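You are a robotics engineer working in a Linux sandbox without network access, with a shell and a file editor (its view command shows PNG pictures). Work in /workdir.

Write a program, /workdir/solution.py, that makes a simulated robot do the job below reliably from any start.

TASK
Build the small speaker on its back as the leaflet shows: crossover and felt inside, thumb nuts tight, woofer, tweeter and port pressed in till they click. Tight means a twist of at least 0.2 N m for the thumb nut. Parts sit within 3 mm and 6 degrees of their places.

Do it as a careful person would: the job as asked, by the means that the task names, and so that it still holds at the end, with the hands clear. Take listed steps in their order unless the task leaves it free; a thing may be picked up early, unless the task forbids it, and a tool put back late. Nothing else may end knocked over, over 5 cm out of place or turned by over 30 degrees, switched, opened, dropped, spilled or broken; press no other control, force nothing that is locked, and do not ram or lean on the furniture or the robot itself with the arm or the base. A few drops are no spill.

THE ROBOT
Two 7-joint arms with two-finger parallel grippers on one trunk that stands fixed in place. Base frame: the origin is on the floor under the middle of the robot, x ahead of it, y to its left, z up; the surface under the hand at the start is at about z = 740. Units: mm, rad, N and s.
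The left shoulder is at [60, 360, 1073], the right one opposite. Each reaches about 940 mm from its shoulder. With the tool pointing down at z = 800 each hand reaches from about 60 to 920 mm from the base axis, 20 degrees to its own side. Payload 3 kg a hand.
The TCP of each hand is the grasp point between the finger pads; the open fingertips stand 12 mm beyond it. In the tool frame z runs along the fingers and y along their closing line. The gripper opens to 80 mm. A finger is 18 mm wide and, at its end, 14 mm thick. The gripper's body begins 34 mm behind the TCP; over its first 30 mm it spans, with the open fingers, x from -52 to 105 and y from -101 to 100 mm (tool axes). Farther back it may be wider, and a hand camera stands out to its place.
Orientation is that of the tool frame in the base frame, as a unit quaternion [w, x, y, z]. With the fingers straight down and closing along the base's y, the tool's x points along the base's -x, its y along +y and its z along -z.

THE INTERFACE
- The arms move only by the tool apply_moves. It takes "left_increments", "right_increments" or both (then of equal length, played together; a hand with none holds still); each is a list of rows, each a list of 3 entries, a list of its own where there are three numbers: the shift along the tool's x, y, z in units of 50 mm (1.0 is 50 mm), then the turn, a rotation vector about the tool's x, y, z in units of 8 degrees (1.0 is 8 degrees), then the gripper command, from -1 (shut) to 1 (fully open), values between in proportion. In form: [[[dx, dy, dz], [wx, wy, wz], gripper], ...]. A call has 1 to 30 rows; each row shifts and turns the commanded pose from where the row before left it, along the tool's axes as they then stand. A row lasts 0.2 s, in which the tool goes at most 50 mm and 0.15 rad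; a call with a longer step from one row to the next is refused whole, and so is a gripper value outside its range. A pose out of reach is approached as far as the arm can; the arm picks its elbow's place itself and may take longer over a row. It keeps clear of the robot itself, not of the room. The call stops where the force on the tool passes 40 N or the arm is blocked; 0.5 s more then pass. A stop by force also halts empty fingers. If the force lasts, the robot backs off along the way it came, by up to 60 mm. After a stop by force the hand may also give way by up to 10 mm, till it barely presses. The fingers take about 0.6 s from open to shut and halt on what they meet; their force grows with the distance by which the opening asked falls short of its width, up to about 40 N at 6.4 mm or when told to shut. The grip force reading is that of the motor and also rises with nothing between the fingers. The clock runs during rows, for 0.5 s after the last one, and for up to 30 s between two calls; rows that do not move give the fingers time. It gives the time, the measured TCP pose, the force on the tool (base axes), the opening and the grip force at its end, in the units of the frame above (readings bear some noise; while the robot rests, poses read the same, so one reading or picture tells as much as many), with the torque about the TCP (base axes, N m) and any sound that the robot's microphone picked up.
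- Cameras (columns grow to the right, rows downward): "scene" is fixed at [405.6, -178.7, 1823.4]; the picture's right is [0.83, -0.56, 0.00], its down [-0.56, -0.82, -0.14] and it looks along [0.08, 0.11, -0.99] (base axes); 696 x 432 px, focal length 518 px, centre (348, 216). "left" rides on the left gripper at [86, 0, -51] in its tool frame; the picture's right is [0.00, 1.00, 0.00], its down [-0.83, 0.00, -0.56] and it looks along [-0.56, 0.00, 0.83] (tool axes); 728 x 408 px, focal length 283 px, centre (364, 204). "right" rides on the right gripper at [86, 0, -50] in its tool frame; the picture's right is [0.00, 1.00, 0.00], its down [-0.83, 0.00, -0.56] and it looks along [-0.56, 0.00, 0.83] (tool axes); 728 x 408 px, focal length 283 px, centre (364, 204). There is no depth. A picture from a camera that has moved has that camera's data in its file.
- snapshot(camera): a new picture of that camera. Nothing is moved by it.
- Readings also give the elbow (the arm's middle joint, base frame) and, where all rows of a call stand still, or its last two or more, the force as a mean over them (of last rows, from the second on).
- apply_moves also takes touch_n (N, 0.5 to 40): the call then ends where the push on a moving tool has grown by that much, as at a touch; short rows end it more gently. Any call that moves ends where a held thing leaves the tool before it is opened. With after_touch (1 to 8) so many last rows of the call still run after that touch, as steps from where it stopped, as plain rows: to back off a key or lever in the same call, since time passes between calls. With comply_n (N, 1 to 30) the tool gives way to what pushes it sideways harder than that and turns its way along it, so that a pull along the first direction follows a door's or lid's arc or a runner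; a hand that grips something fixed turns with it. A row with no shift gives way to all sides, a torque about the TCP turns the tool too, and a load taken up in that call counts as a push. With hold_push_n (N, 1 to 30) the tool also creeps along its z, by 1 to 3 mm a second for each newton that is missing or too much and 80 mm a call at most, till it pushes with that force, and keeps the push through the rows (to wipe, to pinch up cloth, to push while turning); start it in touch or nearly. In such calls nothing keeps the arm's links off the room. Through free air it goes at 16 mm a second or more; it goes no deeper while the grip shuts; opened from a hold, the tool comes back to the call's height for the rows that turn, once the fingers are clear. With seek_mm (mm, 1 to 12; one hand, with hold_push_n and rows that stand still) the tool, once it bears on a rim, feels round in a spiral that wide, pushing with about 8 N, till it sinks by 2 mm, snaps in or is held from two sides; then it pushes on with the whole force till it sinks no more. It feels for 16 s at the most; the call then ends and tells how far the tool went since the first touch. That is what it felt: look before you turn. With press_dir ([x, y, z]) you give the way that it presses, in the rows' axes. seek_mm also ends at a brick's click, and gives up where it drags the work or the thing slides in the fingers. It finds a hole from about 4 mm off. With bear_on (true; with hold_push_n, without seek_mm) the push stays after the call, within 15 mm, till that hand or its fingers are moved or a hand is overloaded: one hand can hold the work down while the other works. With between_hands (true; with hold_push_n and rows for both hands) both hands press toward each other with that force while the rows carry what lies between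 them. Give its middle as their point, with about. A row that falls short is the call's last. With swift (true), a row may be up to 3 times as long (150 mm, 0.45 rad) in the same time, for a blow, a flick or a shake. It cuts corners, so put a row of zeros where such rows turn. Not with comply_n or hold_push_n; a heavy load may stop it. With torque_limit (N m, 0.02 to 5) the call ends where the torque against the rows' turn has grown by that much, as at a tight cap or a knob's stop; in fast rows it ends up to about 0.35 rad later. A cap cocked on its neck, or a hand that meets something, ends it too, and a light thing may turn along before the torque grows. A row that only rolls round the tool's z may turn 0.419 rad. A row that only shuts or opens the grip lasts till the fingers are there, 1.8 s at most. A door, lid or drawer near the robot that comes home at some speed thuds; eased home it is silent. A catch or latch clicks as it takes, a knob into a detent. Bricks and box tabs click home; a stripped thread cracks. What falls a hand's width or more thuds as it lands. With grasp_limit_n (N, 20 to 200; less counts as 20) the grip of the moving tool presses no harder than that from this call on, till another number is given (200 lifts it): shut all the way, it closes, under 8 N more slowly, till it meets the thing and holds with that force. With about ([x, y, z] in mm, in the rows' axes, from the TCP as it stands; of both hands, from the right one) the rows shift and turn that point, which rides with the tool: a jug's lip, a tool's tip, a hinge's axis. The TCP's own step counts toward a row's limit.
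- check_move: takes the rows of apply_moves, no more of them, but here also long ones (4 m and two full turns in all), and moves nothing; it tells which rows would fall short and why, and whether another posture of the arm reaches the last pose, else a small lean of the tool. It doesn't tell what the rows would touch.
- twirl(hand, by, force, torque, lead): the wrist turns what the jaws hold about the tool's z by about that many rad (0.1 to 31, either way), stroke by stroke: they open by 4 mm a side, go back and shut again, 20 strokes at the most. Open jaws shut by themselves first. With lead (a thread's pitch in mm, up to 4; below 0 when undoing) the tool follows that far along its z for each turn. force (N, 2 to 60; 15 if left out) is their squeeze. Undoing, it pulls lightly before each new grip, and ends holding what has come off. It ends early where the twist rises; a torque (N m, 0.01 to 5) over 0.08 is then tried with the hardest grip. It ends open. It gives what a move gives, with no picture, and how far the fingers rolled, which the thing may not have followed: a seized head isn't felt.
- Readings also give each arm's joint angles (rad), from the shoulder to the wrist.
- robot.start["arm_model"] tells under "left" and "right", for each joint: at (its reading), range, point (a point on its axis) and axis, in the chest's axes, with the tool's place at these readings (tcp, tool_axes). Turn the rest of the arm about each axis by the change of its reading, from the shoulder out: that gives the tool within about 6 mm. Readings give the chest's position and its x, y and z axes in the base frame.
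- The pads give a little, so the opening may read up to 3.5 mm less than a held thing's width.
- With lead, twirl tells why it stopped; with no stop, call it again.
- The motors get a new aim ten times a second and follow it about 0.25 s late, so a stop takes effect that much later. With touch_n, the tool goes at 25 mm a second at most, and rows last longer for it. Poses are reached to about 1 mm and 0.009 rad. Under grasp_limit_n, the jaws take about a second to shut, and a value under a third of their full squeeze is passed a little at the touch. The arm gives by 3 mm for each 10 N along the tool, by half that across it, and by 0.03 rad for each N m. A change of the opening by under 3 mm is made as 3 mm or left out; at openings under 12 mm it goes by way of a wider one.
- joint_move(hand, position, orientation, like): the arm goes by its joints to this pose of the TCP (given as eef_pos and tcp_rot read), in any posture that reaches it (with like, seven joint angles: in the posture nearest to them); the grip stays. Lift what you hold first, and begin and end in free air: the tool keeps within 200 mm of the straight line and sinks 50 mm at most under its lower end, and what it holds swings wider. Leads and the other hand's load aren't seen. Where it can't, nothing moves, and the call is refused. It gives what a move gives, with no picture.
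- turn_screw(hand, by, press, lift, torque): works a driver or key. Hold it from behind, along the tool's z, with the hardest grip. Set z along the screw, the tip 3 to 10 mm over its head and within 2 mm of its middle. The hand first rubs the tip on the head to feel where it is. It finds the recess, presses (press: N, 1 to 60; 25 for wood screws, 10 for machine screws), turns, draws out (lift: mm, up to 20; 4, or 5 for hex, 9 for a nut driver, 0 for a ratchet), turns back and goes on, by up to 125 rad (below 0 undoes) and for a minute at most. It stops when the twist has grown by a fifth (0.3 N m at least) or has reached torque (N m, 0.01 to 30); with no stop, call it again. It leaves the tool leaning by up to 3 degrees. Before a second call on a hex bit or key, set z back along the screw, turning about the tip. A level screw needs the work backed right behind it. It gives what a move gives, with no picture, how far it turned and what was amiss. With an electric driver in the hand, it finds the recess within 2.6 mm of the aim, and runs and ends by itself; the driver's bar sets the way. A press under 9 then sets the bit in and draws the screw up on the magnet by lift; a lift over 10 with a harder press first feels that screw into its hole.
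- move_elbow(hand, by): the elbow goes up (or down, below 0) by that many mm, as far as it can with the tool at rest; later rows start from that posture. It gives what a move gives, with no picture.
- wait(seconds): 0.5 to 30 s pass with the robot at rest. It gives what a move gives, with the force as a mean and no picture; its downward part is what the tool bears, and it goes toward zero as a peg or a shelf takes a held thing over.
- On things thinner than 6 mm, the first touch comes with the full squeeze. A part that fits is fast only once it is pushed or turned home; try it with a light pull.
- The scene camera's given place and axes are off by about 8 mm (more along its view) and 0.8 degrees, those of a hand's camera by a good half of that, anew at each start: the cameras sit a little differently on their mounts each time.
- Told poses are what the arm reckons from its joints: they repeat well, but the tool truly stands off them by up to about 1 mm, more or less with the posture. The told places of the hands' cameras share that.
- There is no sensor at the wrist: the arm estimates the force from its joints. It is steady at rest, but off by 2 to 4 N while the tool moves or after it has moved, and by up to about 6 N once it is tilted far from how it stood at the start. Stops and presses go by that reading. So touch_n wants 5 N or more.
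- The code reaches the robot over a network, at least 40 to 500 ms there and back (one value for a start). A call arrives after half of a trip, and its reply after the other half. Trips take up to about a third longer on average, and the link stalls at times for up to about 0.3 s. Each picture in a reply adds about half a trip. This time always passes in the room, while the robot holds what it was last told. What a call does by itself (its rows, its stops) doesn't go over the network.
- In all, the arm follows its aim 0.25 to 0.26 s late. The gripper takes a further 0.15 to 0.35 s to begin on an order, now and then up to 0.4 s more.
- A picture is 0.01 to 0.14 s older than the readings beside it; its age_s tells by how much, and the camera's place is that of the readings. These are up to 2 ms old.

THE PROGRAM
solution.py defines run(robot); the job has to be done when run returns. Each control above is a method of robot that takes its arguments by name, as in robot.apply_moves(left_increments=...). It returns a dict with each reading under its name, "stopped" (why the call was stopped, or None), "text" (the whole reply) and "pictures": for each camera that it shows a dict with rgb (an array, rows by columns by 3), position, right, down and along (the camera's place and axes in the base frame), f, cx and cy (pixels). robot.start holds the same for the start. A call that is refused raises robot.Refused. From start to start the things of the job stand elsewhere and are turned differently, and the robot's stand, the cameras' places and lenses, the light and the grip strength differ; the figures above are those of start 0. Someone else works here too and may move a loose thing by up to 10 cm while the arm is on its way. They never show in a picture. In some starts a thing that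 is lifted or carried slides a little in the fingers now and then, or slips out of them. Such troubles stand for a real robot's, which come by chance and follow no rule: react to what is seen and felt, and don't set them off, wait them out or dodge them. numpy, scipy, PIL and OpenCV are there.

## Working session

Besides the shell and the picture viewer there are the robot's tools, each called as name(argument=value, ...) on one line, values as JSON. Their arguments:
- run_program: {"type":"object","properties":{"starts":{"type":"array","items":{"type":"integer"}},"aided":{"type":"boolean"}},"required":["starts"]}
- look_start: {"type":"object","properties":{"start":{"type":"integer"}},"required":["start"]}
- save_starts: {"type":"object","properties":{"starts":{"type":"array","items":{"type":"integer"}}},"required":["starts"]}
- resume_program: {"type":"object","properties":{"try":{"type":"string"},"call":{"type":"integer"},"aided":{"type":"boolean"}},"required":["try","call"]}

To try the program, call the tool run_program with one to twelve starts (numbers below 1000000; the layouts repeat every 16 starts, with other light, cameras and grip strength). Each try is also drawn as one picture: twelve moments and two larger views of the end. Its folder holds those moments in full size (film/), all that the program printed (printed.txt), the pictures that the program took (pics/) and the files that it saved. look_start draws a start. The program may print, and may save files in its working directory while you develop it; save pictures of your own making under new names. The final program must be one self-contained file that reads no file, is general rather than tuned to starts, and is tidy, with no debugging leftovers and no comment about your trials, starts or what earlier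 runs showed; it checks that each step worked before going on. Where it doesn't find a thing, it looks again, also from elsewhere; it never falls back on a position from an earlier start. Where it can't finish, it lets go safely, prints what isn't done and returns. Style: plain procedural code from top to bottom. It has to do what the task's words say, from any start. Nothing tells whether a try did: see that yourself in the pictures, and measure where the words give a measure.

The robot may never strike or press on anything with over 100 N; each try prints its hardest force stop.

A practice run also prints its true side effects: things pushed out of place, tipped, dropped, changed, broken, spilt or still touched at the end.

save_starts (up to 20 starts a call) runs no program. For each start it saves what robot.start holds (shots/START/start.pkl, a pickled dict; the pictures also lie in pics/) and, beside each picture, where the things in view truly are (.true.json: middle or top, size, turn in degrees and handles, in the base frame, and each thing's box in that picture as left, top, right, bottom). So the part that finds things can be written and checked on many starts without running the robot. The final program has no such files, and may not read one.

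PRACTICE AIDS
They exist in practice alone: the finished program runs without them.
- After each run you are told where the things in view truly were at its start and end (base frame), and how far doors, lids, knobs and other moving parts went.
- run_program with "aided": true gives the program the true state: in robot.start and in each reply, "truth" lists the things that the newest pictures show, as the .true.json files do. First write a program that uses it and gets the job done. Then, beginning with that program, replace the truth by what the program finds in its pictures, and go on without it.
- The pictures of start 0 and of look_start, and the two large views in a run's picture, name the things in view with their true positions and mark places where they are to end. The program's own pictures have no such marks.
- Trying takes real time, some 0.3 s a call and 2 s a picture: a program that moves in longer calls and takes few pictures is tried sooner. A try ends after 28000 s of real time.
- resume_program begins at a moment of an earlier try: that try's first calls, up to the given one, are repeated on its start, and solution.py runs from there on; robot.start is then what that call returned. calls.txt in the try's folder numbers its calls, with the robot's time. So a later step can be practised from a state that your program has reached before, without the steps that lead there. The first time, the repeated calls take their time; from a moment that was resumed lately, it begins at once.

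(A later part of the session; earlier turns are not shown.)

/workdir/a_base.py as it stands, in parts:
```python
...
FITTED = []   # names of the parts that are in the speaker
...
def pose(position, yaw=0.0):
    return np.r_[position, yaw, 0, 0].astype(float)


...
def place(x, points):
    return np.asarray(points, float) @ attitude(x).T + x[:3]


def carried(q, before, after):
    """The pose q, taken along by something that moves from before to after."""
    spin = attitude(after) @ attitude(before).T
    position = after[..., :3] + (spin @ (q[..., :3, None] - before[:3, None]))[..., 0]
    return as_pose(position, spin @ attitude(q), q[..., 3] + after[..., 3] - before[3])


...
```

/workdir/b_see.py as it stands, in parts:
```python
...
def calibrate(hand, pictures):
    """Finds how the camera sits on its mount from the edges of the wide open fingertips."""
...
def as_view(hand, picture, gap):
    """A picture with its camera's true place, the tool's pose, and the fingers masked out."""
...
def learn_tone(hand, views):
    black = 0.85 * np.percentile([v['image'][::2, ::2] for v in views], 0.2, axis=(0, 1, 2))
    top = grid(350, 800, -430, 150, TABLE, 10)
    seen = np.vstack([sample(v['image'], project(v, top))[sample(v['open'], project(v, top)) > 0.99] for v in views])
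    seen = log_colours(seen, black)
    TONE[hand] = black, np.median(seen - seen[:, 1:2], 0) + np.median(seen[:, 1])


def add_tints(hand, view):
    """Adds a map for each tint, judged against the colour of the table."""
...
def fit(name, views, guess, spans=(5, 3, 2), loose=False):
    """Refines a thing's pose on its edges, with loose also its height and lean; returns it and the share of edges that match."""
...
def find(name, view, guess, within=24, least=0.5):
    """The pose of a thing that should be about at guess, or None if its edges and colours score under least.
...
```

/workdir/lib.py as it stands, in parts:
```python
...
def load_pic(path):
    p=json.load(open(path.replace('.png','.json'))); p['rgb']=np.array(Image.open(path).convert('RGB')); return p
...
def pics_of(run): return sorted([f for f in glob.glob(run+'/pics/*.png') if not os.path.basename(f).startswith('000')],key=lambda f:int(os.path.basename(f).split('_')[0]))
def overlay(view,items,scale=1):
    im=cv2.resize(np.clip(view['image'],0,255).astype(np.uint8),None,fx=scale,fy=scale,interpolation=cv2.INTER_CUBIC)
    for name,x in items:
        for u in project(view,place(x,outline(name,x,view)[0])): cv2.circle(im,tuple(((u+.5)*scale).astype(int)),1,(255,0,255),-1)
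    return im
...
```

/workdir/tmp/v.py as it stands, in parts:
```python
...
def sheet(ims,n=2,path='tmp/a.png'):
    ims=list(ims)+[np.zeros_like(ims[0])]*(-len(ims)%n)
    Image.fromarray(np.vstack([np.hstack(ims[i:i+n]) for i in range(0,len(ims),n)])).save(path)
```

run_program(starts=[338,339,340,341,342,343,344,350,351,352,353,348])

```text
start 338: the program ran to its end; ended at 1562 s after 806 calls; force stops 0; side effects: none; picture: runs/054_start338/film.png
truly, at the start (base frame, mm): speaker cabinet middle [648.0, -95.0, 789.0], turned -93.0 degrees; crossover board middle [455.0, -1.0, 754.0], turned -101.0 degrees; felt block middle [764.0, 30.0, 753.0], turned -78.0 degrees; baffle board middle [633.0, -276.0, 766.0], turned -89.0 degrees; woofer middle [524.0, 130.0, 759.0], turned 177.0 degrees; tweeter middle [725.0, 124.0, 752.0], turned -107.0 degrees; port tube middle [602.0, 100.0, 758.0], turned 158.0 degrees; thumb nut middle [663.0, 9.0, 747.0], turned -78.0 degrees; thumb nut middle [668.0, 89.0, 747.0], turned -166.0 degrees; thumb nut middle [786.0, -200.0, 747.0], turned -159.0 degrees; thumb nut middle [459.0, -103.0, 747.0], turned -42.0 degrees; baffle rest middle [612.0, -277.0, 751.0], turned -89.0 degrees; short glass valve middle [641.0, 305.0, 788.0], turned -90.0 degrees; lamp lens middle [572.0, 234.0, 754.0], turned -90.0 degrees; control knob middle [572.0, 281.0, 754.0], turned -90.0 degrees; metal valve middle [703.0, 245.0, 779.0], turned -90.0 degrees
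truly, at the end (base frame, mm): speaker cabinet middle [640.0, -99.0, 789.0], turned -95.0 degrees; baffle board middle [633.0, -98.0, 822.0], turned -95.0 degrees; woofer middle [589.0, -95.0, 816.0], turned 127.0 degrees; tweeter middle [691.0, -103.0, 823.0], turned -148.0 degrees; port tube middle [645.0, -99.0, 817.0], turned 118.0 degrees; thumb nut middle [548.0, -139.0, 834.0], turned -47.0 degrees; thumb nut middle [713.0, -152.0, 834.0], turned -136.0 degrees; thumb nut middle [720.0, -59.0, 834.0], turned -95.0 degrees; thumb nut middle [555.0, -46.0, 834.0], turned -1.0 degrees; baffle rest middle [612.0, -277.0, 751.0], turned -89.0 degrees; control knob middle [572.0, 375.0, 754.0], turned -90.0 degrees; control knob middle [572.0, 328.0, 754.0], turned -90.0 degrees; short glass valve middle [641.0, 305.0, 788.0], turned -90.0 degrees; control knob middle [572.0, 281.0, 754.0], turned -90.0 degrees; lamp lens middle [572.0, 234.0, 754.0], turned -90.0 degrees; short glass valve middle [703.0, 365.0, 788.0], turned -90.0 degrees
crossover: the crossover slid in the fingers
thumb nut 1: a move of the right hand ended early: stopped in row 4 (right hand): the held thing left the tool; the commanded pose is now the measured one
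thumb nut 3: a move of the right hand ended early: stopped in row 4 (right hand): the held thing left the tool; the commanded pose is now the measured one
The speaker is built.

start 339: the program ran to its end; ended at 1030 s after 560 calls; force stops 0; side effects: none; picture: runs/054_start339/film.png
truly, at the start (base frame, mm): speaker cabinet middle [782.0, -143.0, 789.0], turned 74.0 degrees; crossover board middle [867.0, 5.0, 754.0], turned -108.0 degrees; felt block middle [568.0, -18.0, 753.0], turned -88.0 degrees; baffle board middle [782.0, -316.0, 766.0], turned -91.0 degrees; woofer middle [680.0, 96.0, 759.0], turned 10.0 degrees; tweeter middle [773.0, 104.0, 752.0], turned -50.0 degrees; port tube middle [556.0, -121.0, 758.0], turned 68.0 degrees; thumb nut middle [519.0, 71.0, 747.0], turned 9.0 degrees; thumb nut middle [736.0, 8.0, 747.0], turned -153.0 degrees; thumb nut middle [643.0, -316.0, 747.0], turned 44.0 degrees; thumb nut middle [578.0, -378.0, 747.0], turned -93.0 degrees; short glass valve middle [741.0, 255.0, 788.0], turned -90.0 degrees; lamp lens middle [672.0, 184.0, 754.0], turned -90.0 degrees; control knob middle [672.0, 231.0, 754.0], turned -90.0 degrees; control knob middle [672.0, 278.0, 754.0], turned -90.0 degrees; control knob middle [672.0, 325.0, 754.0], turned -90.0 degrees
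truly, at the end (base frame, mm): speaker cabinet middle [681.0, -141.0, 789.0], turned 75.0 degrees; crossover board middle [642.0, -131.0, 770.0], turned -106.0 degrees; felt block middle [728.0, -155.0, 765.0], turned -105.0 degrees; baffle board middle [687.0, -142.0, 822.0], turned 75.0 degrees; woofer middle [680.0, 96.0, 759.0], turned 10.0 degrees; tweeter middle [773.0, 104.0, 752.0], turned -50.0 degrees; port tube middle [462.0, -130.0, 758.0], turned 68.0 degrees; thumb nut middle [619.0, -75.0, 834.0], turned 33.0 degrees; thumb nut middle [736.0, 8.0, 747.0], turned -153.0 degrees; thumb nut middle [643.0, -316.0, 747.0], turned 44.0 degrees; thumb nut middle [763.0, -222.0, 834.0], turned 6.0 degrees; baffle rest middle [761.0, -316.0, 751.0], turned -91.0 degrees; control knob middle [672.0, 325.0, 754.0], turned -90.0 degrees; control knob middle [672.0, 278.0, 754.0], turned -90.0 degrees; control knob middle [672.0, 231.0, 754.0], turned -90.0 degrees; short glass valve middle [741.0, 255.0, 788.0], turned -90.0 degrees
crossover: the felt is not where it was
thumb nut 2: the nut is not on its stud
thumb nut 2: the nut could not be made out
thumb nut 2: the nut could not be made out
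thumb nut 2: the nut could not be made out
thumb nut 2: the nut could not be made out
thumb nut 2: the nut could not be made out
thumb nut 2: the nut could not be made out
thumb nut 2: the nut could not be made out
thumb nut 2: the nut could not be made out
thumb nut 2: the nut could not be made out
Not done: thumb nut 2, thumb nut 3, thumb nut 4, port, woofer, tweeter

start 340: the program ran to its end; ended at 1336 s after 772 calls; force stops 0; side effects: none; picture: runs/054_start340/film.png
truly, at the start (base frame, mm): speaker cabinet middle [643.0, -86.0, 789.0], turned -85.0 degrees; crossover board middle [795.0, -139.0, 754.0], turned -100.0 degrees; felt block middle [718.0, 126.0, 753.0], turned -162.0 degrees; baffle board middle [591.0, -308.0, 766.0], turned -85.0 degrees; woofer middle [435.0, 44.0, 759.0], turned -49.0 degrees; tweeter middle [625.0, 104.0, 752.0], turned -32.0 degrees; port tube middle [698.0, 49.0, 758.0], turned 72.0 degrees; thumb nut middle [542.0, -202.0, 747.0], turned -136.0 degrees; thumb nut middle [787.0, 12.0, 747.0], turned 137.0 degrees; thumb nut middle [409.0, -174.0, 747.0], turned -169.0 degrees; thumb nut middle [459.0, -37.0, 747.0], turned 14.0 degrees; baffle rest middle [570.0, -310.0, 751.0], turned -85.0 degrees; short glass valve middle [641.0, 305.0, 788.0], turned -90.0 degrees; control knob middle [572.0, 281.0, 754.0], turned -90.0 degrees; lamp lens middle [572.0, 234.0, 754.0], turned -90.0 degrees; metal valve middle [703.0, 245.0, 779.0], turned -90.0 degrees
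truly, at the end (base frame, mm): speaker cabinet middle [642.0, -84.0, 789.0], turned -92.0 degrees; baffle board middle [636.0, -83.0, 822.0], turned -92.0 degrees; woofer middle [592.0, -81.0, 816.0], turned -97.0 degrees; tweeter middle [694.0, -85.0, 823.0], turned -74.0 degrees; port tube middle [648.0, -83.0, 817.0], turned 143.0 degrees; thumb nut middle [555.0, -34.0, 834.0], turned -104.0 degrees; thumb nut middle [551.0, -127.0, 834.0], turned 141.0 degrees; thumb nut middle [717.0, -134.0, 834.0], turned -140.0 degrees; thumb nut middle [721.0, -40.0, 834.0], turned 96.0 degrees; baffle rest middle [570.0, -310.0, 751.0], turned -85.0 degrees; control knob middle [572.0, 328.0, 754.0], turned -90.0 degrees; short glass valve middle [641.0, 305.0, 788.0], turned -90.0 degrees; control knob middle [572.0, 281.0, 754.0], turned -90.0 degrees; lamp lens middle [572.0, 234.0, 754.0], turned -90.0 degrees; short glass valve middle [703.0, 365.0, 788.0], turned -90.0 degrees; transformer module middle [703.0, 305.0, 775.0], turned -90.0 degrees
crossover: the crossover is not where it was
port: the part did not go into its place
The speaker is built.

start 341: the program ran to its end; ended at 1216 s after 734 calls; force stops 0; side effects: none; picture: runs/054_start341/film.png
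truly, at the start (base frame, mm): speaker cabinet middle [679.0, -117.0, 789.0], turned -96.0 degrees; crossover board middle [488.0, 18.0, 754.0], turned -119.0 degrees; felt block middle [710.0, 99.0, 753.0], turned 174.0 degrees; baffle board middle [642.0, -293.0, 766.0], turned -91.0 degrees; woofer middle [597.0, 120.0, 759.0], turned -95.0 degrees; tweeter middle [810.0, 97.0, 752.0], turned 166.0 degrees; port tube middle [449.0, -155.0, 758.0], turned -29.0 degrees; thumb nut middle [562.0, -1.0, 747.0], turned 31.0 degrees; thumb nut middle [780.0, -2.0, 747.0], turned 85.0 degrees; thumb nut middle [378.0, -235.0, 747.0], turned 170.0 degrees; thumb nut middle [509.0, -177.0, 747.0], turned 131.0 degrees; metal valve middle [703.0, 245.0, 779.0], turned -90.0 degrees; short glass valve middle [641.0, 305.0, 788.0], turned -90.0 degrees; baffle rest middle [621.0, -293.0, 751.0], turned -91.0 degrees; lamp lens middle [572.0, 234.0, 754.0], turned -90.0 degrees; transformer module middle [765.0, 245.0, 780.0], turned -90.0 degrees
truly, at the end (base frame, mm): speaker cabinet middle [687.0, -77.0, 789.0], turned -139.0 degrees; baffle board middle [684.0, -73.0, 822.0], turned -139.0 degrees; woofer middle [655.0, -40.0, 816.0], turned 157.0 degrees; tweeter middle [722.0, -116.0, 823.0], turned 53.0 degrees; port tube middle [692.0, -82.0, 817.0], turned -108.0 degrees; thumb nut middle [773.0, -104.0, 834.0], turned 22.0 degrees; thumb nut middle [593.0, -42.0, 834.0], turned -178.0 degrees; thumb nut middle [664.0, 20.0, 834.0], turned -175.0 degrees; thumb nut middle [702.0, -166.0, 834.0], turned 108.0 degrees; baffle rest middle [621.0, -293.0, 751.0], turned -91.0 degrees; control knob middle [572.0, 375.0, 754.0], turned -90.0 degrees; control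 knob middle [572.0, 328.0, 754.0], turned -90.0 degrees; control knob middle [572.0, 281.0, 754.0], turned -90.0 degrees; short glass valve middle [641.0, 305.0, 788.0], turned -90.0 degrees; lamp lens middle [572.0, 234.0, 754.0], turned -90.0 degrees; short glass valve middle [703.0, 365.0, 788.0], turned -90.0 degrees
thumb nut 3: the hand could not roll
The speaker is built.

start 342: the program ran to its end; ended at 1164 s after 683 calls; force stops 0; side effects: none; picture: runs/054_start342/film.png
truly, at the start (base frame, mm): speaker cabinet middle [790.0, -118.0, 789.0], turned 85.0 degrees; crossover board middle [528.0, -50.0, 754.0], turned 139.0 degrees; felt block middle [834.0, 54.0, 753.0], turned -97.0 degrees; baffle board middle [805.0, -268.0, 766.0], turned -88.0 degrees; woofer middle [744.0, 23.0, 759.0], turned -22.0 degrees; tweeter middle [700.0, 151.0, 752.0], turned -58.0 degrees; port tube middle [619.0, 144.0, 758.0], turned -52.0 degrees; thumb nut middle [580.0, -245.0, 747.0], turned -152.0 degrees; thumb nut middle [774.0, 138.0, 747.0], turned -167.0 degrees; thumb nut middle [801.0, -409.0, 747.0], turned 164.0 degrees; thumb nut middle [619.0, -4.0, 747.0], turned 92.0 degrees; short glass valve middle [741.0, 305.0, 788.0], turned -90.0 degrees; control knob middle [672.0, 281.0, 754.0], turned -90.0 degrees; lamp lens middle [672.0, 234.0, 754.0], turned -90.0 degrees; control knob middle [672.0, 328.0, 754.0], turned -90.0 degrees; control knob middle [672.0, 375.0, 754.0], turned -90.0 degrees
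truly, at the end (base frame, mm): speaker cabinet middle [688.0, -127.0, 789.0], turned 77.0 degrees; baffle board middle [694.0, -128.0, 822.0], turned 77.0 degrees; woofer middle [737.0, -138.0, 816.0], turned -70.0 degrees; tweeter middle [638.0, -115.0, 823.0], turned -73.0 degrees; port tube middle [683.0, -126.0, 817.0], turned -124.0 degrees; thumb nut middle [602.0, -156.0, 834.0], turned -120.0 degrees; thumb nut middle [785.0, -102.0, 834.0], turned -130.0 degrees; thumb nut middle [624.0, -64.0, 834.0], turned -132.0 degrees; thumb nut middle [764.0, -193.0, 834.0], turned 111.0 degrees; baffle rest middle [784.0, -269.0, 751.0], turned -88.0 degrees; control knob middle [672.0, 375.0, 754.0], turned -90.0 degrees; control knob middle [672.0, 328.0, 754.0], turned -90.0 degrees; control knob middle [672.0, 281.0, 754.0], turned -90.0 degrees; lamp lens middle [672.0, 234.0, 754.0], turned -90.0 degrees; short glass valve middle [741.0, 305.0, 788.0], turned -90.0 degrees
The speaker is built.

start 343: the program ran to its end; ended at 1097 s after 686 calls; force stops 0; side effects: none; picture: runs/054_start343/film.png
truly, at the start (base frame, mm): speaker cabinet middle [673.0, -62.0, 789.0], turned -82.0 degrees; crossover board middle [437.0, -51.0, 754.0], turned 80.0 degrees; felt block middle [918.0, 185.0, 753.0], turned 72.0 degrees; baffle board middle [596.0, -236.0, 766.0], turned -89.0 degrees; woofer middle [725.0, 80.0, 759.0], turned 51.0 degrees; tweeter middle [519.0, -6.0, 752.0], turned -109.0 degrees; port tube middle [440.0, 116.0, 758.0], turned 91.0 degrees; thumb nut middle [459.0, 68.0, 747.0], turned 108.0 degrees; thumb nut middle [601.0, 104.0, 747.0], turned -140.0 degrees; thumb nut middle [754.0, -309.0,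 747.0], turned -116.0 degrees; thumb nut middle [677.0, -416.0, 747.0], turned -22.0 degrees; baffle rest middle [574.0, -236.0, 751.0], turned -89.0 degrees; lamp lens middle [572.0, 234.0, 754.0], turned -90.0 degrees; control knob middle [572.0, 281.0, 754.0], turned -90.0 degrees; short glass valve middle [641.0, 305.0, 788.0], turned -90.0 degrees; control knob middle [572.0, 328.0, 754.0], turned -90.0 degrees
truly, at the end (base frame, mm): speaker cabinet middle [676.0, -61.0, 789.0], turned -84.0 degrees; felt block middle [627.0, -66.0, 765.0], turned 97.0 degrees; baffle board middle [670.0, -62.0, 822.0], turned -84.0 degrees; woofer middle [626.0, -67.0, 816.0], turned 117.0 degrees; tweeter middle [727.0, -56.0, 823.0], turned -43.0 degrees; port tube middle [682.0, -61.0, 817.0], turned 47.0 degrees; thumb nut middle [747.0, -6.0, 834.0], turned 86.0 degrees; thumb nut middle [582.0, -24.0, 834.0], turned -110.0 degrees; thumb nut middle [757.0, -100.0, 834.0], turned -44.0 degrees; thumb nut middle [592.0, -118.0, 834.0], turned 114.0 degrees; baffle rest middle [574.0, -236.0, 751.0], turned -89.0 degrees; control knob middle [572.0, 375.0, 754.0], turned -90.0 degrees; control knob middle [572.0, 328.0, 754.0], turned -90.0 degrees; short glass valve middle [641.0, 305.0, 788.0], turned -90.0 degrees; control knob middle [572.0, 281.0, 754.0], turned -90.0 degrees; lamp lens middle [572.0, 234.0, 754.0], turned -90.0 degrees
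thumb nut 1: the nut is not where it was
The speaker is built.

start 344: the program ran to its end; ended at 1095 s after 703 calls; force stops 0; side effects: none; picture: runs/054_start344/film.png
truly, at the start (base frame, mm): speaker cabinet middle [700.0, -159.0, 789.0], turned -93.0 degrees; crossover board middle [655.0, 103.0, 754.0], turned -5.0 degrees; felt block middle [783.0, 0.0, 753.0], turned -155.0 degrees; baffle board middle [750.0, -360.0, 766.0], turned -115.0 degrees; woofer middle [481.0, -56.0, 759.0], turned -161.0 degrees; tweeter middle [561.0, 32.0, 752.0], turned -66.0 degrees; port tube middle [772.0, 95.0, 758.0], turned 122.0 degrees; thumb nut middle [544.0, -174.0, 747.0], turned 71.0 degrees; thumb nut middle [674.0, 7.0, 747.0], turned -90.0 degrees; thumb nut middle [572.0, -402.0, 747.0], turned 43.0 degrees; thumb nut middle [587.0, -258.0, 747.0], turned -76.0 degrees; baffle rest middle [731.0, -351.0, 751.0], turned -115.0 degrees; lamp lens middle [622.0, 184.0, 754.0], turned -90.0 degrees; control knob middle [622.0, 231.0, 754.0], turned -90.0 degrees; short glass valve middle [691.0, 255.0, 788.0], turned -90.0 degrees; control knob middle [622.0, 278.0, 754.0], turned -90.0 degrees
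truly, at the end (base frame, mm): speaker cabinet middle [695.0, -147.0, 789.0], turned -114.0 degrees; felt block middle [649.0, -127.0, 765.0], turned -114.0 degrees; baffle board middle [690.0, -144.0, 822.0], turned -114.0 degrees; woofer middle [650.0, -126.0, 816.0], turned 140.0 degrees; tweeter middle [742.0, -168.0, 823.0], turned -150.0 degrees; port tube middle [701.0, -149.0, 817.0], turned 52.0 degrees; thumb nut middle [595.0, -154.0, 834.0], turned 50.0 degrees; thumb nut middle [785.0, -136.0, 834.0], turned 31.0 degrees; thumb nut middle [746.0, -222.0, 834.0], turned 93.0 degrees; thumb nut middle [634.0, -68.0, 834.0], turned -63.0 degrees; baffle rest middle [731.0, -351.0, 751.0], turned -115.0 degrees; control knob middle [622.0, 325.0, 754.0], turned -90.0 degrees; control knob middle [622.0, 278.0, 754.0], turned -90.0 degrees; control knob middle [622.0, 231.0, 754.0], turned -90.0 degrees; short glass valve middle [691.0, 255.0, 788.0], turned -90.0 degrees; lamp lens middle [622.0, 184.0, 754.0], turned -90.0 degrees
port: the part did not go into its place
The speaker is built.

start 350: the program ran to its end; ended at 1523 s after 887 calls; force stops 0; side effects: none; picture: runs/054_start350/film.png
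truly, at the start (base frame, mm): speaker cabinet middle [668.0, -210.0, 789.0], turned -90.0 degrees; crossover board middle [655.0, -67.0, 754.0], turned -95.0 degrees; felt block middle [757.0, -62.0, 753.0], turned -71.0 degrees; baffle board middle [690.0, -405.0, 766.0], turned -80.0 degrees; woofer middle [628.0, 40.0, 759.0], turned 59.0 degrees; tweeter middle [718.0, 29.0, 752.0], turned 140.0 degrees; port tube middle [428.0, -44.0, 758.0], turned 75.0 degrees; thumb nut middle [503.0, -285.0, 747.0], turned 118.0 degrees; thumb nut middle [481.0, -64.0, 747.0], turned 119.0 degrees; thumb nut middle [448.0, -419.0, 747.0], turned 108.0 degrees; thumb nut middle [438.0, -202.0, 747.0], turned 89.0 degrees; lamp lens middle [572.0, 134.0, 754.0], turned -90.0 degrees; short glass valve middle [641.0, 205.0, 788.0], turned -90.0 degrees; control knob middle [572.0, 181.0, 754.0], turned -90.0 degrees; control knob middle [572.0, 228.0, 754.0], turned -90.0 degrees; control knob middle [572.0, 275.0, 754.0], turned -90.0 degrees
truly, at the end (base frame, mm): speaker cabinet middle [668.0, -194.0, 789.0], turned -109.0 degrees; baffle board middle [663.0, -193.0, 822.0], turned -109.0 degrees; woofer middle [621.0, -179.0, 816.0], turned 5.0 degrees; tweeter middle [717.0, -212.0, 823.0], turned 81.0 degrees; port tube middle [674.0, -197.0, 817.0], turned 17.0 degrees; thumb nut middle [569.0, -209.0, 834.0], turned -125.0 degrees; thumb nut middle [756.0, -174.0, 834.0], turned 146.0 degrees; thumb nut middle [725.0, -263.0, 834.0], turned 163.0 degrees; thumb nut middle [599.0, -120.0, 834.0], turned 117.0 degrees; baffle rest middle [669.0, -409.0, 751.0], turned -80.0 degrees; control knob middle [572.0, 275.0, 754.0], turned -90.0 degrees; control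 knob middle [572.0, 228.0, 754.0], turned -90.0 degrees; short glass valve middle [641.0, 205.0, 788.0], turned -90.0 degrees; preamp chassis middle [650.0, 505.0, 792.0], turned -90.0 degrees; control knob middle [572.0, 181.0, 754.0], turned -90.0 degrees; short glass valve middle [703.0, 265.0, 788.0], turned -90.0 degrees
crossover: the crossover is not where it was
crossover: the right hand did not get through: stopped in row 8 (right hand): the held thing left the tool; the commanded pose is now the measured one
crossover: a move of the right hand ended early: stopped in row 5 (right hand): the held thing left the tool; the commanded pose is now the measured one
baffle: the baffle sits badly in the fingers
thumb nut 1: the right hand did not get through: stopped in row 21 (right hand): the held thing left the tool; the commanded pose is now the measured one
thumb nut 4: a move of the right hand ended early: stopped in row 7 (right hand): the held thing left the tool; the commanded pose is now the measured one
The speaker is built.

start 351: the program ran to its end; ended at 1402 s after 755 calls; force stops 0; side effects: none; picture: runs/054_start351/film.png
truly, at the start (base frame, mm): speaker cabinet middle [740.0, -143.0, 789.0], turned -98.0 degrees; crossover board middle [533.0, -210.0, 754.0], turned -124.0 degrees; felt block middle [825.0, -5.0, 753.0], turned -81.0 degrees; baffle board middle [693.0, -318.0, 766.0], turned -87.0 degrees; woofer middle [501.0, 19.0, 759.0], turned 66.0 degrees; tweeter middle [741.0, -10.0, 752.0], turned 73.0 degrees; port tube middle [781.0, 99.0, 758.0], turned -73.0 degrees; thumb nut middle [550.0, -102.0, 747.0], turned 89.0 degrees; thumb nut middle [656.0, 66.0, 747.0], turned 50.0 degrees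; thumb nut middle [518.0, -343.0, 747.0], turned 22.0 degrees; thumb nut middle [693.0, -444.0, 747.0], turned 131.0 degrees; lamp lens middle [622.0, 184.0, 754.0], turned -90.0 degrees; short glass valve middle [691.0, 255.0, 788.0], turned -90.0 degrees; control knob middle [622.0, 231.0, 754.0], turned -90.0 degrees; metal valve middle [753.0, 195.0, 779.0], turned -90.0 degrees; control knob middle [622.0, 278.0, 754.0], turned -90.0 degrees
truly, at the end (base frame, mm): speaker cabinet middle [714.0, -164.0, 789.0], turned -112.0 degrees; baffle board middle [709.0, -162.0, 822.0], turned -112.0 degrees; woofer middle [668.0, -145.0, 816.0], turned 4.0 degrees; tweeter middle [762.0, -183.0, 823.0], turned 126.0 degrees; port tube middle [720.0, -166.0, 817.0], turned -121.0 degrees; thumb nut middle [614.0, -175.0, 834.0], turned 130.0 degrees; thumb nut middle [768.0, -237.0, 834.0], turned 76.0 degrees; thumb nut middle [649.0, -88.0, 834.0], turned 80.0 degrees; thumb nut middle [803.0, -150.0, 834.0], turned -160.0 degrees; baffle rest middle [672.0, -319.0, 751.0], turned -87.0 degrees; control knob middle [622.0, 325.0, 754.0], turned -90.0 degrees; control knob middle [622.0, 278.0, 754.0], turned -90.0 degrees; control knob middle [622.0, 231.0, 754.0], turned -90.0 degrees; short glass valve middle [691.0, 255.0, 788.0], turned -90.0 degrees; lamp lens middle [622.0, 184.0, 754.0], turned -90.0 degrees; short glass valve middle [753.0, 315.0, 788.0], turned -90.0 degrees
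crossover: the crossover slid in the fingers
thumb nut 1: the nut sits badly in the fingers
thumb nut 4: a move of the right hand ended early: stopped in row 8 (right hand): the held thing left the tool; the commanded pose is now the measured one
The speaker is built.

start 352: the program ran to its end; ended at 1630 s after 853 calls; force stops 0; side effects: none; picture: runs/054_start352/film.png
truly, at the start (base frame, mm): speaker cabinet middle [621.0, -91.0, 789.0], turned -89.0 degrees; crossover board middle [608.0, 63.0, 754.0], turned 95.0 degrees; felt block middle [777.0, 34.0, 753.0], turned -25.0 degrees; baffle board middle [713.0, -259.0, 766.0], turned -102.0 degrees; woofer middle [779.0, -108.0, 759.0], turned -8.0 degrees; tweeter middle [688.0, 144.0, 752.0], turned -95.0 degrees; port tube middle [375.0, 70.0, 758.0], turned 104.0 degrees; thumb nut middle [699.0, 58.0, 747.0], turned 177.0 degrees; thumb nut middle [491.0, -257.0, 747.0], turned -178.0 degrees; thumb nut middle [478.0, -179.0, 747.0], turned -108.0 degrees; thumb nut middle [566.0, -258.0, 747.0], turned 108.0 degrees; lamp lens middle [572.0, 234.0, 754.0], turned -90.0 degrees; short glass valve middle [641.0, 305.0, 788.0], turned -90.0 degrees; metal valve middle [703.0, 245.0, 779.0], turned -90.0 degrees; baffle rest middle [692.0, -255.0, 751.0], turned -102.0 degrees; control knob middle [572.0, 281.0, 754.0], turned -90.0 degrees
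truly, at the end (base frame, mm): speaker cabinet middle [625.0, -91.0, 789.0], turned -96.0 degrees; baffle board middle [620.0, -89.0, 822.0], turned -96.0 degrees; woofer middle [576.0, -85.0, 816.0], turned 26.0 degrees; tweeter middle [677.0, -96.0, 823.0], turned 158.0 degrees; port tube middle [632.0, -91.0, 817.0], turned 43.0 degrees; thumb nut middle [531.0, -127.0, 834.0], turned -45.0 degrees; thumb nut middle [696.0, -146.0, 834.0], turned -140.0 degrees; thumb nut middle [706.0, -53.0, 834.0], turned -48.0 degrees; thumb nut middle [541.0, -34.0, 834.0], turned 148.0 degrees; baffle rest middle [692.0, -255.0, 751.0], turned -102.0 degrees; control knob middle [572.0, 375.0, 754.0], turned -90.0 degrees; control knob middle [572.0, 328.0, 754.0], turned -90.0 degrees; short glass valve middle [641.0, 305.0, 788.0], turned -90.0 degrees; control knob middle [572.0, 281.0, 754.0], turned -90.0 degrees; lamp lens middle [572.0, 234.0, 754.0], turned -90.0 degrees; short glass valve middle [703.0, 365.0, 788.0], turned -90.0 degrees
crossover: a move of the right hand ended early: stopped in row 5 (right hand): the held thing left the tool; the commanded pose is now the measured one
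thumb nut 1: a move of the right hand ended early: stopped in row 5 (right hand): the held thing left the tool; the commanded pose is now the measured one
tweeter: the part did not go into its place
tweeter: the part did not go into its place
The speaker is built.

start 353: the program ran to its end; ended at 1313 s after 784 calls; force stops 0; side effects: none; picture: runs/054_start353/film.png
truly, at the start (base frame, mm): speaker cabinet middle [725.0, -220.0, 789.0], turned -91.0 degrees; crossover board middle [500.0, -131.0, 754.0], turned -111.0 degrees; felt block middle [848.0, -83.0, 753.0], turned -93.0 degrees; baffle board middle [773.0, -375.0, 766.0], turned -87.0 degrees; woofer middle [741.0, -36.0, 759.0], turned 60.0 degrees; tweeter middle [744.0, 56.0, 752.0], turned 80.0 degrees; port tube middle [592.0, 65.0, 758.0], turned 73.0 degrees; thumb nut middle [881.0, 53.0, 747.0], turned 37.0 degrees; thumb nut middle [577.0, -182.0, 747.0], turned -57.0 degrees; thumb nut middle [830.0, -485.0, 747.0], turned -113.0 degrees; thumb nut middle [536.0, -281.0, 747.0], turned -15.0 degrees; short glass valve middle [741.0, 205.0, 788.0], turned -90.0 degrees; lamp lens middle [672.0, 134.0, 754.0], turned -90.0 degrees; control knob middle [672.0, 181.0, 754.0], turned -90.0 degrees; control knob middle [672.0, 228.0, 754.0], turned -90.0 degrees; control knob middle [672.0, 275.0, 754.0], turned -90.0 degrees
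truly, at the end (base frame, mm): speaker cabinet middle [730.0, -208.0, 789.0], turned -108.0 degrees; baffle board middle [724.0, -207.0, 822.0], turned -108.0 degrees; woofer middle [682.0, -193.0, 816.0], turned 17.0 degrees; tweeter middle [779.0, -224.0, 823.0], turned -28.0 degrees; port tube middle [735.0, -210.0, 817.0], turned 16.0 degrees; thumb nut middle [631.0, -226.0, 834.0], turned 85.0 degrees; thumb nut middle [660.0, -136.0, 834.0], turned -29.0 degrees; thumb nut middle [818.0, -187.0, 834.0], turned 3.0 degrees; thumb nut middle [789.0, -276.0, 834.0], turned 27.0 degrees; baffle rest middle [752.0, -376.0, 751.0], turned -87.0 degrees; control knob middle [672.0, 275.0, 754.0], turned -90.0 degrees; control knob middle [672.0, 228.0, 754.0], turned -90.0 degrees; control knob middle [672.0, 181.0, 754.0], turned -90.0 degrees; short glass valve middle [741.0, 205.0, 788.0], turned -90.0 degrees; preamp chassis middle [750.0, 505.0, 792.0], turned -90.0 degrees
thumb nut 2: the right hand did not get through: stopped in row 19 (right hand): the held thing left the tool; the commanded pose is now the measured one
thumb nut 3: a move of the right hand ended early: stopped in row 7 (right hand): the held thing left the tool; the commanded pose is now the measured one
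port: the port sits badly in the fingers
The speaker is built.

start 348: the program ran to its end; ended at 1417 s after 712 calls; force stops 0; side effects: none; picture: runs/054_start348/film.png
truly, at the start (base frame, mm): speaker cabinet middle [665.0, -125.0, 789.0], turned -90.0 degrees; crossover board middle [426.0, 12.0, 754.0], turned -139.0 degrees; felt block middle [568.0, 28.0, 753.0], turned -84.0 degrees; baffle board middle [699.0, -303.0, 766.0], turned -103.0 degrees; woofer middle [688.0, 95.0, 759.0], turned -50.0 degrees; tweeter middle [913.0, 115.0, 752.0], turned -144.0 degrees; port tube middle [772.0, 22.0, 758.0], turned 25.0 degrees; thumb nut middle [578.0, -308.0, 747.0], turned 80.0 degrees; thumb nut middle [496.0, -158.0, 747.0], turned 160.0 degrees; thumb nut middle [533.0, -308.0, 747.0], turned -164.0 degrees; thumb nut middle [469.0, -248.0, 747.0], turned 178.0 degrees; metal valve middle [703.0, 195.0, 779.0], turned -90.0 degrees; transformer module middle [765.0, 195.0, 780.0], turned -90.0 degrees; tall glass valve middle [765.0, 255.0, 802.0], turned -90.0 degrees; short glass valve middle [641.0, 255.0, 788.0], turned -90.0 degrees; transformer module middle [703.0, 255.0, 775.0], turned -90.0 degrees
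truly, at the end (base frame, mm): speaker cabinet middle [670.0, -120.0, 789.0], turned -96.0 degrees; baffle board middle [664.0, -119.0, 822.0], turned -97.0 degrees; woofer middle [620.0, -114.0, 816.0], turned -102.0 degrees; tweeter middle [721.0, -125.0, 823.0], turned 74.0 degrees; port tube middle [676.0, -120.0, 817.0], turned -62.0 degrees; thumb nut middle [752.0, -82.0, 834.0], turned 129.0 degrees; thumb nut middle [587.0, -63.0, 834.0], turned -157.0 degrees; thumb nut middle [577.0, -157.0, 834.0], turned -101.0 degrees; thumb nut middle [742.0, -175.0, 834.0], turned -140.0 degrees; baffle rest middle [678.0, -298.0, 751.0], turned -103.0 degrees; control knob middle [572.0, 325.0, 754.0], turned -90.0 degrees; control knob middle [572.0, 278.0, 754.0], turned -90.0 degrees; short glass valve middle [641.0, 255.0, 788.0], turned -90.0 degrees; control knob middle [572.0, 231.0, 754.0], turned -90.0 degrees; short glass valve middle [703.0, 315.0, 788.0], turned -90.0 degrees; lamp lens middle [572.0, 184.0, 754.0], turned -90.0 degrees
port: the part did not go into its place
The speaker is built.
```

```bash
cd /workdir; cd runs/054_start339; ls pics | wc -l; grep -n snapshot calls.txt | awk '{printf "%s:%s ", $1, $2}' | cut -d: -f2- | cut -c1-2500; echo; ls pics | grep png | tr '\n' ' ' | cut -c1-2000
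```

```text
314
5:5.0 7:7:7.3 12:12:14.8 15:15:18.1 17:17:20.1 19:19:22.1 21:21:35.7 26:26:52.5 30:30:58.1 32:32:60.4 37:37:66.2 40:40:69.6 42:42:71.6 44:44:73.7 46:46:83.8 49:49:90.3 51:51:93.5 54:54:97.2 57:57:112.3 68:68:135.8 76:76:158.2 83:83:181.8 100:100:228.0 104:104:233.7 108:108:242.2 114:114:256.3 117:117:268.4 121:121:273.8 125:125:282.0 134:134:299.5 138:138:311.7 142:142:319.5 147:147:331.4 153:153:343.3 156:156:354.2 160:160:358.7 165:165:367.6 172:172:377.4 238:238:485.1 240:240:485.9 242:242:486.9 244:244:487.8 246:246:488.7 248:248:489.6 250:250:490.5 252:252:491.5 254:254:492.4 256:256:493.3 261:261:499.4 263:263:500.3 265:265:501.2 267:267:502.2 269:269:503.2 271:271:504.1 273:273:505.0 275:275:506.0 277:277:506.9 279:279:507.9 281:281:508.8 283:283:509.7 289:289:524.5 293:293:528.9 297:297:537.8 307:307:562.1 313:313:571.9 315:315:574.2 320:320:580.6 323:323:585.5 325:325:587.6 327:327:589.6 329:329:597.8 331:331:601.0 333:333:603.8 336:336:607.6 341:341:623.4 343:343:625.6 347:347:631.2 350:350:636.1 352:352:638.1 354:354:640.2 356:356:648.3 358:358:652.1 360:360:654.9 363:363:659.5 368:368:674.3 370:370:676.6 375:375:682.5 378:378:685.9 380:380:687.9 382:382:689.9 384:384:698.6 386:386:702.1 388:388:705.4 391:391:709.8 396:396:727.2 398:398:729.5 403:403:736.9 406:406:740.2 408:408:742.3 410:410:744.3 412:412:753.4 414:414:757.1 416:416:760.2 419:419:764.1 424:424:780.3 426:426:782.6 431:431:790.7 434:434:794.0 436:436:796.4 438:438:798.5 440:440:807.0 442:442:810.0 444:444:813.3 447:447:817.6 452:452:833.5 454:454:835.7 459:459:842.3 462:462:845.7 464:464:847.7 466:466:849.8 468:468:857.6 470:470:860.6 472:472:863.2 475:475:867.1 480:480:883.6 482:482:885.9 487:487:893.2 490:490:896.6 492:492:898.6 494:494:900.6 496:496:908.3 498:498:911.5 500:500:914.2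 503:503:918.3 508:508:933.1 510:510:935.3 515:515:942.7 518:518:946.0 520:520:948.1 522:522:950.1 524:524:958.0 526:526:961.5 528:528:964.4 531:531:968.6 536:536:983.6 538:538:985.9 543:543:991.7 546:546:995.2 548:548:998.0 550:550:1000.8 552:552:1008.3 554:554:1011.2 556:556:1014.0 559:559:1018.6 

000_left.png 000_right.png 000_scene.png 005_left.png 008_left.png 014_right.png 018_right.png 020_right.png 023_right.png 026_right.png 033_left.png 038_left.png 040_left.png 046_right.png 050_right.png 052_right.png 054_right.png 057_right.png 061_right.png 063_right.png 067_right.png 071_right.png 085_right.png 095_right.png 104_left.png 125_right.png 129_right.png 134_right.png 141_right.png 145_right.png 149_right.png 153_right.png 163_right.png 168_right.png 172_right.png 178_right.png 184_right.png 188_right.png 192_right.png 198_right.png 205_right.png 276_right.png 278_right.png 280_right.png 282_right.png 284_right.png 286_right.png 288_right.png 290_right.png 292_right.png 294_right.png 299_right.png 301_right.png 303_right.png 305_right.png 307_right.png 309_right.png 312_right.png 314_right.png 316_right.png 318_right.png 320_right.png 322_right.png 328_right.png 332_right.png 337_right.png 347_right.png 354_left.png 356_left.png 361_right.png 364_right.png 366_right.png 368_right.png 371_right.png 373_right.png 375_right.png 378_right.png 383_left.png 385_left.png 390_right.png 393_right.png 395_right.png 397_right.png 399_right.png 401_right.png 403_right.png 406_right.png 412_left.png 414_left.png 419_right.png 422_right.png 424_right.png 426_right.png 428_right.png 430_right.png 432_right.png 436_right.png 441_left.png 443_left.png 448_right.png 451_right.png 453_right.png 455_right.png 458_right.png 460_right.png 462_right.png 465_right.png 470_left.png 472_left.png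 477_right.png 481_right.png 483_right.png 485_right.png 487_right.png 489_right.png 491_right.png 494_right.png 499_left.png 501_left.png 507_right.png 510_right.png 512_right.png 514_right.png 516_right.png 518_right.png 520_right.png 523_right.png 529_left.png 531_left.png 536_right.png 539_right.png 541_right.png 543_right.png 545_right.png 547_right.png 549_right.png 552_right.png 558_left.png 560_left.png 565_right.png 568_right.png 570_right.png 572_right.png 574_right.png 576_rig
```

```bash
cd /workdir && cat tmp/v.py; cat tools.py | head -30
```

```text
exec(open('lib.py').read())
import sys
def view_at(run,t):
    K=use_run(run); i=[j for j,k in enumerate(K) if abs(k['clock']-t)<.15]
    i=i[-1]; k=K[i]; f=pics_of(run)[i]; return add_tints(k['hand'],as_view(k['hand'],load_pic(f),k['gap'])),k
def truths(k,*names): return [(NAME[t['name']],tpose(t)) for t in k['truth'] or [] if NAME.get(t['name']) in names]
def sheet(ims,n=2,path='tmp/a.png'):
    ims=list(ims)+[np.zeros_like(ims[0])]*(-len(ims)%n)
    Image.fromarray(np.vstack([np.hstack(ims[i:i+n]) for i in range(0,len(ims),n)])).save(path)
import pickle, json, numpy as np, cv2
from PIL import Image
def load(s): return pickle.load(open(f'shots/{s}/start.pkl','rb'))
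def truth(s):
    out=[]
    for c in ('scene','left','right'):
        for t in json.load(open(f'shots/{s}/pics/000_{c}.true.json'))['things']:
            if not any(t['name']==o['name'] and t['centre']==o['centre'] for o in out): out.append(t)
    return out
def montage(ims,cols,fn,scale=1):
    h=max(i.shape[0] for i in ims); w=max(i.shape[1] for i in ims)
    rows=(len(ims)+cols-1)//cols
    M=np.zeros((rows*h,cols*w,3),np.uint8)
    for k,i in enumerate(ims):
        if i.ndim==2: i=np.dstack([i]*3)
        M[k//cols*h:k//cols*h+i.shape[0],k%cols*w:k%cols*w+i.shape[1]]=i
    if scale!=1: M=cv2.resize(M,None,fx=scale,fy=scale,interpolation=cv2.INTER_CUBIC if scale>1 else cv2.INTER_AREA)
    Image.fromarray(M).save(fn)
```

```bash
cd /workdir && sed -n 284,340p runs/054_start339/calls.txt | tr '\n' ';'; python - <<'EOF'
exec(open('tmp/v.py').read())
R='runs/054_start339/pics/'
sheet([np.array(Image.open(R+f'{n}_right.png').convert('RGB')) for n in (332,337,347,371,373,375)])
EOF
```

```text
284 511.0 s apply_moves;285 512.3 s apply_moves;286 517.1 s apply_moves;287 519.1 s joint_move;288 524.5 s apply_moves;289 524.5 s snapshot;290 525.4 s apply_moves;291 527.1 s apply_moves;292 528.8 s apply_moves;293 528.9 s snapshot;294 531.2 s apply_moves;295 535.8 s apply_moves;296 537.7 s apply_moves;297 537.8 s snapshot;298 539.5 s apply_moves;299 541.1 s apply_moves;300 541.9 s apply_moves;301 543.1 s apply_moves;302 556.7 s apply_moves;303 557.9 s apply_moves;304 559.0 s apply_moves;305 560.7 s apply_moves;306 562.1 s apply_moves;307 562.1 s snapshot;308 563.8 s apply_moves;309 567.6 s apply_moves;310 568.8 s apply_moves;311 570.8 s apply_moves;312 571.9 s joint_move;313 571.9 s snapshot;314 574.1 s apply_moves;315 574.2 s snapshot;316 577.1 s apply_moves;317 578.1 s joint_move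;318 579.4 s apply_moves;319 580.5 s apply_moves;320 580.6 s snapshot;321 583.3 s apply_moves;322 585.4 s joint_move;323 585.5 s snapshot;324 587.5 s apply_moves;325 587.6 s snapshot;326 589.6 s apply_moves;327 589.6 s snapshot;328 597.7 s apply_moves;329 597.8 s snapshot;330 600.9 s apply_moves;331 601.0 s snapshot;332 603.8 s apply_moves;333 603.8 s snapshot;334 606.5 s apply_moves;335 607.6 s joint_move;336 607.6 s snapshot;337 619.4 s apply_moves;338 620.2 s apply_moves;339 622.1 s apply_moves;340 623.3 s joint_move;
```

View /workdir/tmp/a.png

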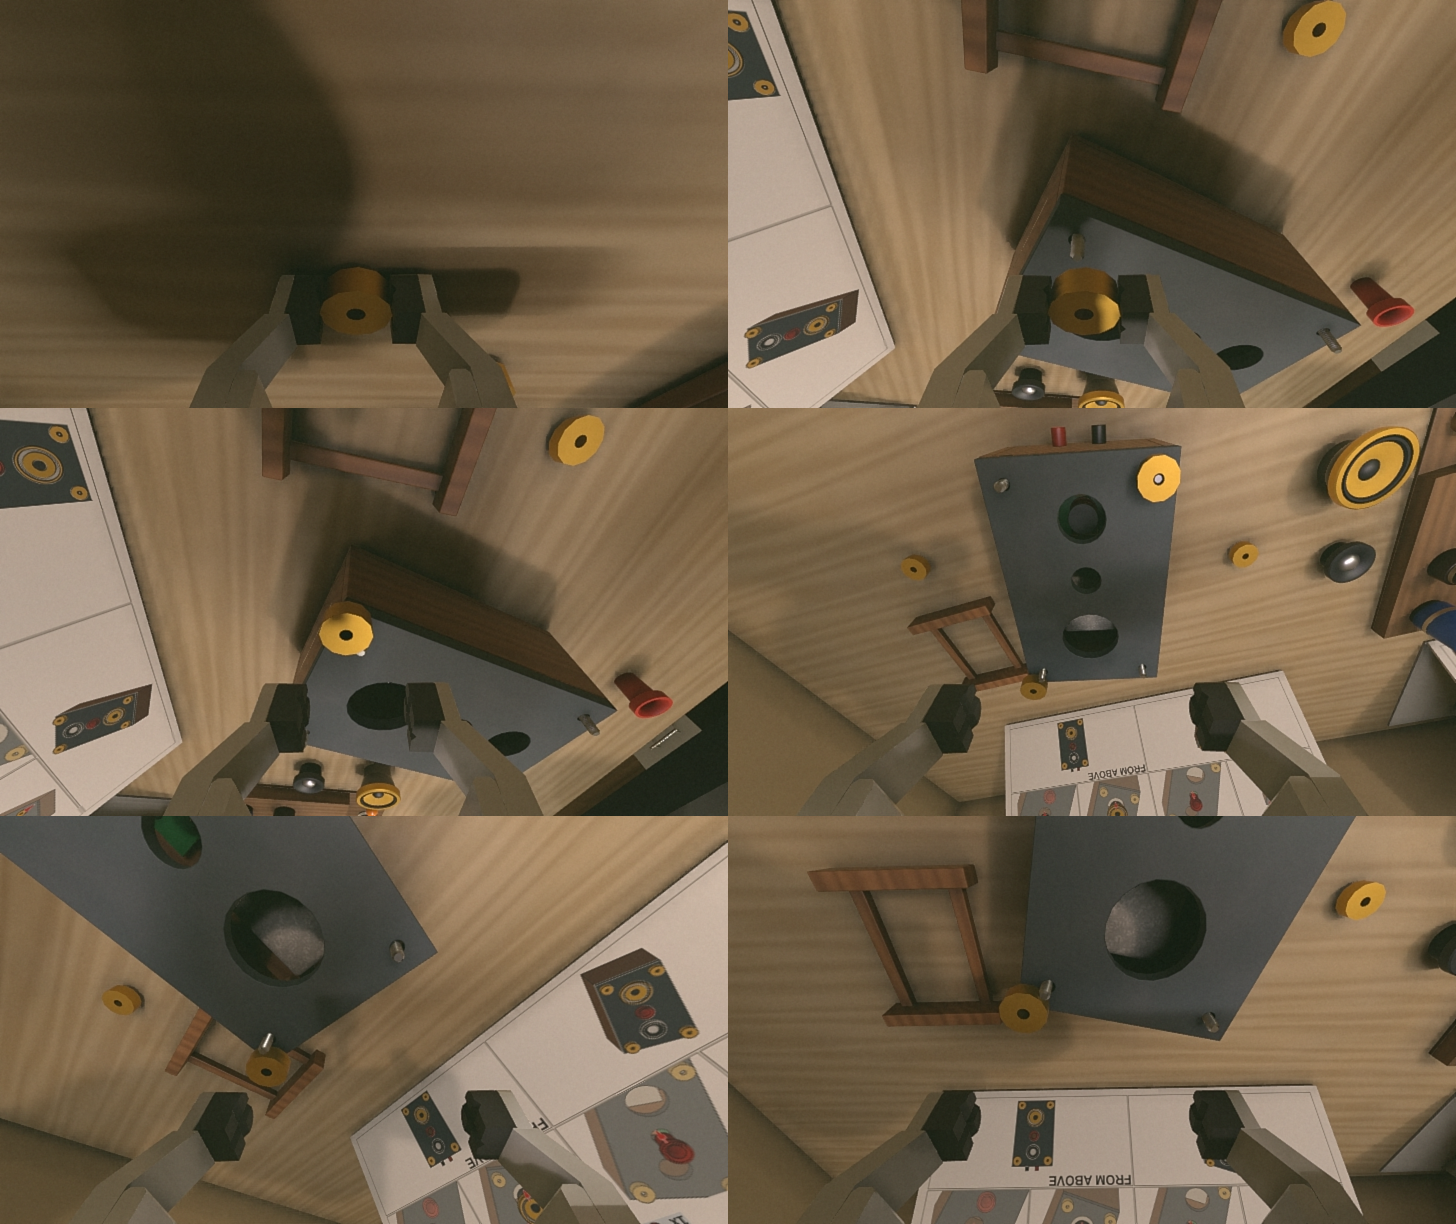

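```bash
cd /workdir && cat > tmp/u.py <<'EOF'
exec(open('tmp/v.py').read())
def unaided(run):
    F = pics_of(run)
    for hand, fs in (('left', F[:2]), ('right', F[2:6])):
        P = [load_pic(f) for f in fs]; calibrate(hand, P); learn_tone(hand, [as_view(hand, p, 80) for p in P])
    return F
def pic(run, n, gap=80, hand='right'): return add_tints(hand, as_view(hand, load_pic(f'{run}/pics/{n:03d}_{hand}.png'), gap))
def note(*a): print(*a)
def off_truth(*a): return ''
EOF
cat > tmp/g1.py <<'EOF'
exec(open('tmp/u.py').read())
R = 'runs/054_start339'; unaided(R)
FITTED[:] = ['crossover', 'felt', 'baffle', 'nut']
true = pose([687, -142, 818], 75)
ims = []
for n, gap in ((205, 36), (322, 23), (337, 23), (347, 36), (371, 80)):
    v = pic(R, n, gap); print(n, v['tcp'])
    x = find('baffle', v, true)
    for d in (-8, -4, 4, 8):
        p = pose(place(true, (47, 83, 0))); g = carried(true, p, p + [0, 0, 0, d, 0, 0]); find('baffle', v, g)
    if n == 337:
        s = pose(place(true, (-47, -83, 9))); print('stud', s, fit('stud', [v], s)); 
    if x is not None: ims.append(overlay(v, [('baffle', x)]))
sheet(ims)
EOF
python tmp/g1.py
```

```text
205 [622.87 -79.34 884.73]
find baffle [ 687.8  -146.85  818.     73.8 ] from guess [ 0.8  -4.85  0.   -1.2 ] score 0.46 match 0.59 err 
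find baffle [ 687.8  -146.88  818.     73.79] from guess [10.77  3.94  0.    6.79] score 0.46 match 0.59 err 
find baffle [ 687.74 -146.82  818.     73.8 ] from guess [ 5.57 -0.24  0.    2.8 ] score 0.46 match 0.58 err 
find baffle [ 687.79 -146.86  818.     73.79] from guess [-3.71 -9.76  0.   -5.21] score 0.46 match 0.59 err 
find baffle [ 687.8  -146.89  818.     73.77] from guess [ -7.84 -15.01   0.    -9.23] score 0.46 match 0.59 err 
322 [621.07 -79.7  842.57]
find baffle [ 686.09 -148.18  818.     73.2 ] from guess [-0.91 -6.18  0.   -1.8 ] score 0.41 match 0.46 err 
find baffle [ 685.81 -149.1   818.     72.12] from guess [8.78 1.71 0.   5.12] score 0.41 match 0.58 err 
find baffle [ 685.81 -149.1   818.     72.12] from guess [ 3.64 -2.52  0.    1.12] score 0.42 match 0.58 err 
find baffle [ 685.81 -149.1   818.     72.13] from guess [ -5.69 -12.     0.    -6.87] score 0.41 match 0.57 err 
find baffle [ 685.81 -149.1   818.     72.12] from guess [ -9.84 -17.22   0.   -10.88] score 0.42 match 0.58 err 
337 [ 749.56 -220.86  865.85]
find baffle [ 689.79 -143.82  818.     72.88] from guess [ 2.79 -1.82  0.   -2.12] score 0.58 match 0.38 err 
find baffle [ 691.76 -151.51  818.     72.62] from guess [14.73 -0.69  0.    5.62] score 0.58 match 0.55 err 
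find baffle [ 691.77 -151.51  818.     72.62] from guess [ 9.6  -4.93  0.    1.62] score 0.59 match 0.55 err 
find baffle [ 691.77 -151.51  818.     72.62] from guess [  0.27 -14.42   0.    -6.38] score 0.58 match 0.56 err 
find baffle [ 691.77 -151.51  818.     72.62] from guess [ -3.87 -19.63   0.   -10.38] score 0.59 match 0.55 err 
stud [ 755.01 -208.88  827.      0.      0.      0.  ] (array([ 754.94, -208.19,  827.  ,    0.  ,    0.  ,    0.  ]), np.float64(0.19047619047619047))
347 [ 757.6 -222.1  884.3]
find baffle [ 687.87 -145.23  818.     74.3 ] from guess [ 0.87 -3.23  0.   -0.7 ] score 0.60 match 0.60 err 
find baffle [ 687.87 -145.23  818.     74.3 ] from guess [10.84  5.58  0.    7.3 ] score 0.60 match 0.61 err 
find baffle [ 687.88 -145.23  818.     74.3 ] from guess [5.71 1.35 0.   3.3 ] score 0.60 match 0.61 err 
find baffle [ 687.88 -145.24  818.     74.29] from guess [-3.62 -8.14  0.   -4.71] score 0.60 match 0.60 err 
find baffle [ 687.88 -145.23  818.     74.28] from guess [ -7.77 -13.34   0.    -8.72] score 0.60 match 0.61 err 
371 [ 659.57 -133.35  959.93]
find baffle [ 687.13 -142.86  818.     74.64] from guess [ 0.13 -0.86  0.   -0.36] score 0.77 match 0.87 err 
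find baffle [ 687.13 -142.86  818.     74.64] from guess [10.1   7.95  0.    7.64] score 0.77 match 0.87 err 
find baffle [ 687.13 -142.86  818.     74.64] from guess [4.96 3.72 0.   3.64] score 0.77 match 0.87 err 
find baffle [ 687.13 -142.85  818.     74.65] from guess [-4.37 -5.76  0.   -4.35] score 0.77 match 0.88 err 
find baffle [ 687.14 -142.85  818.     74.65] from guess [ -8.51 -10.96   0.    -8.35] score 0.77 match 0.88 err 
```

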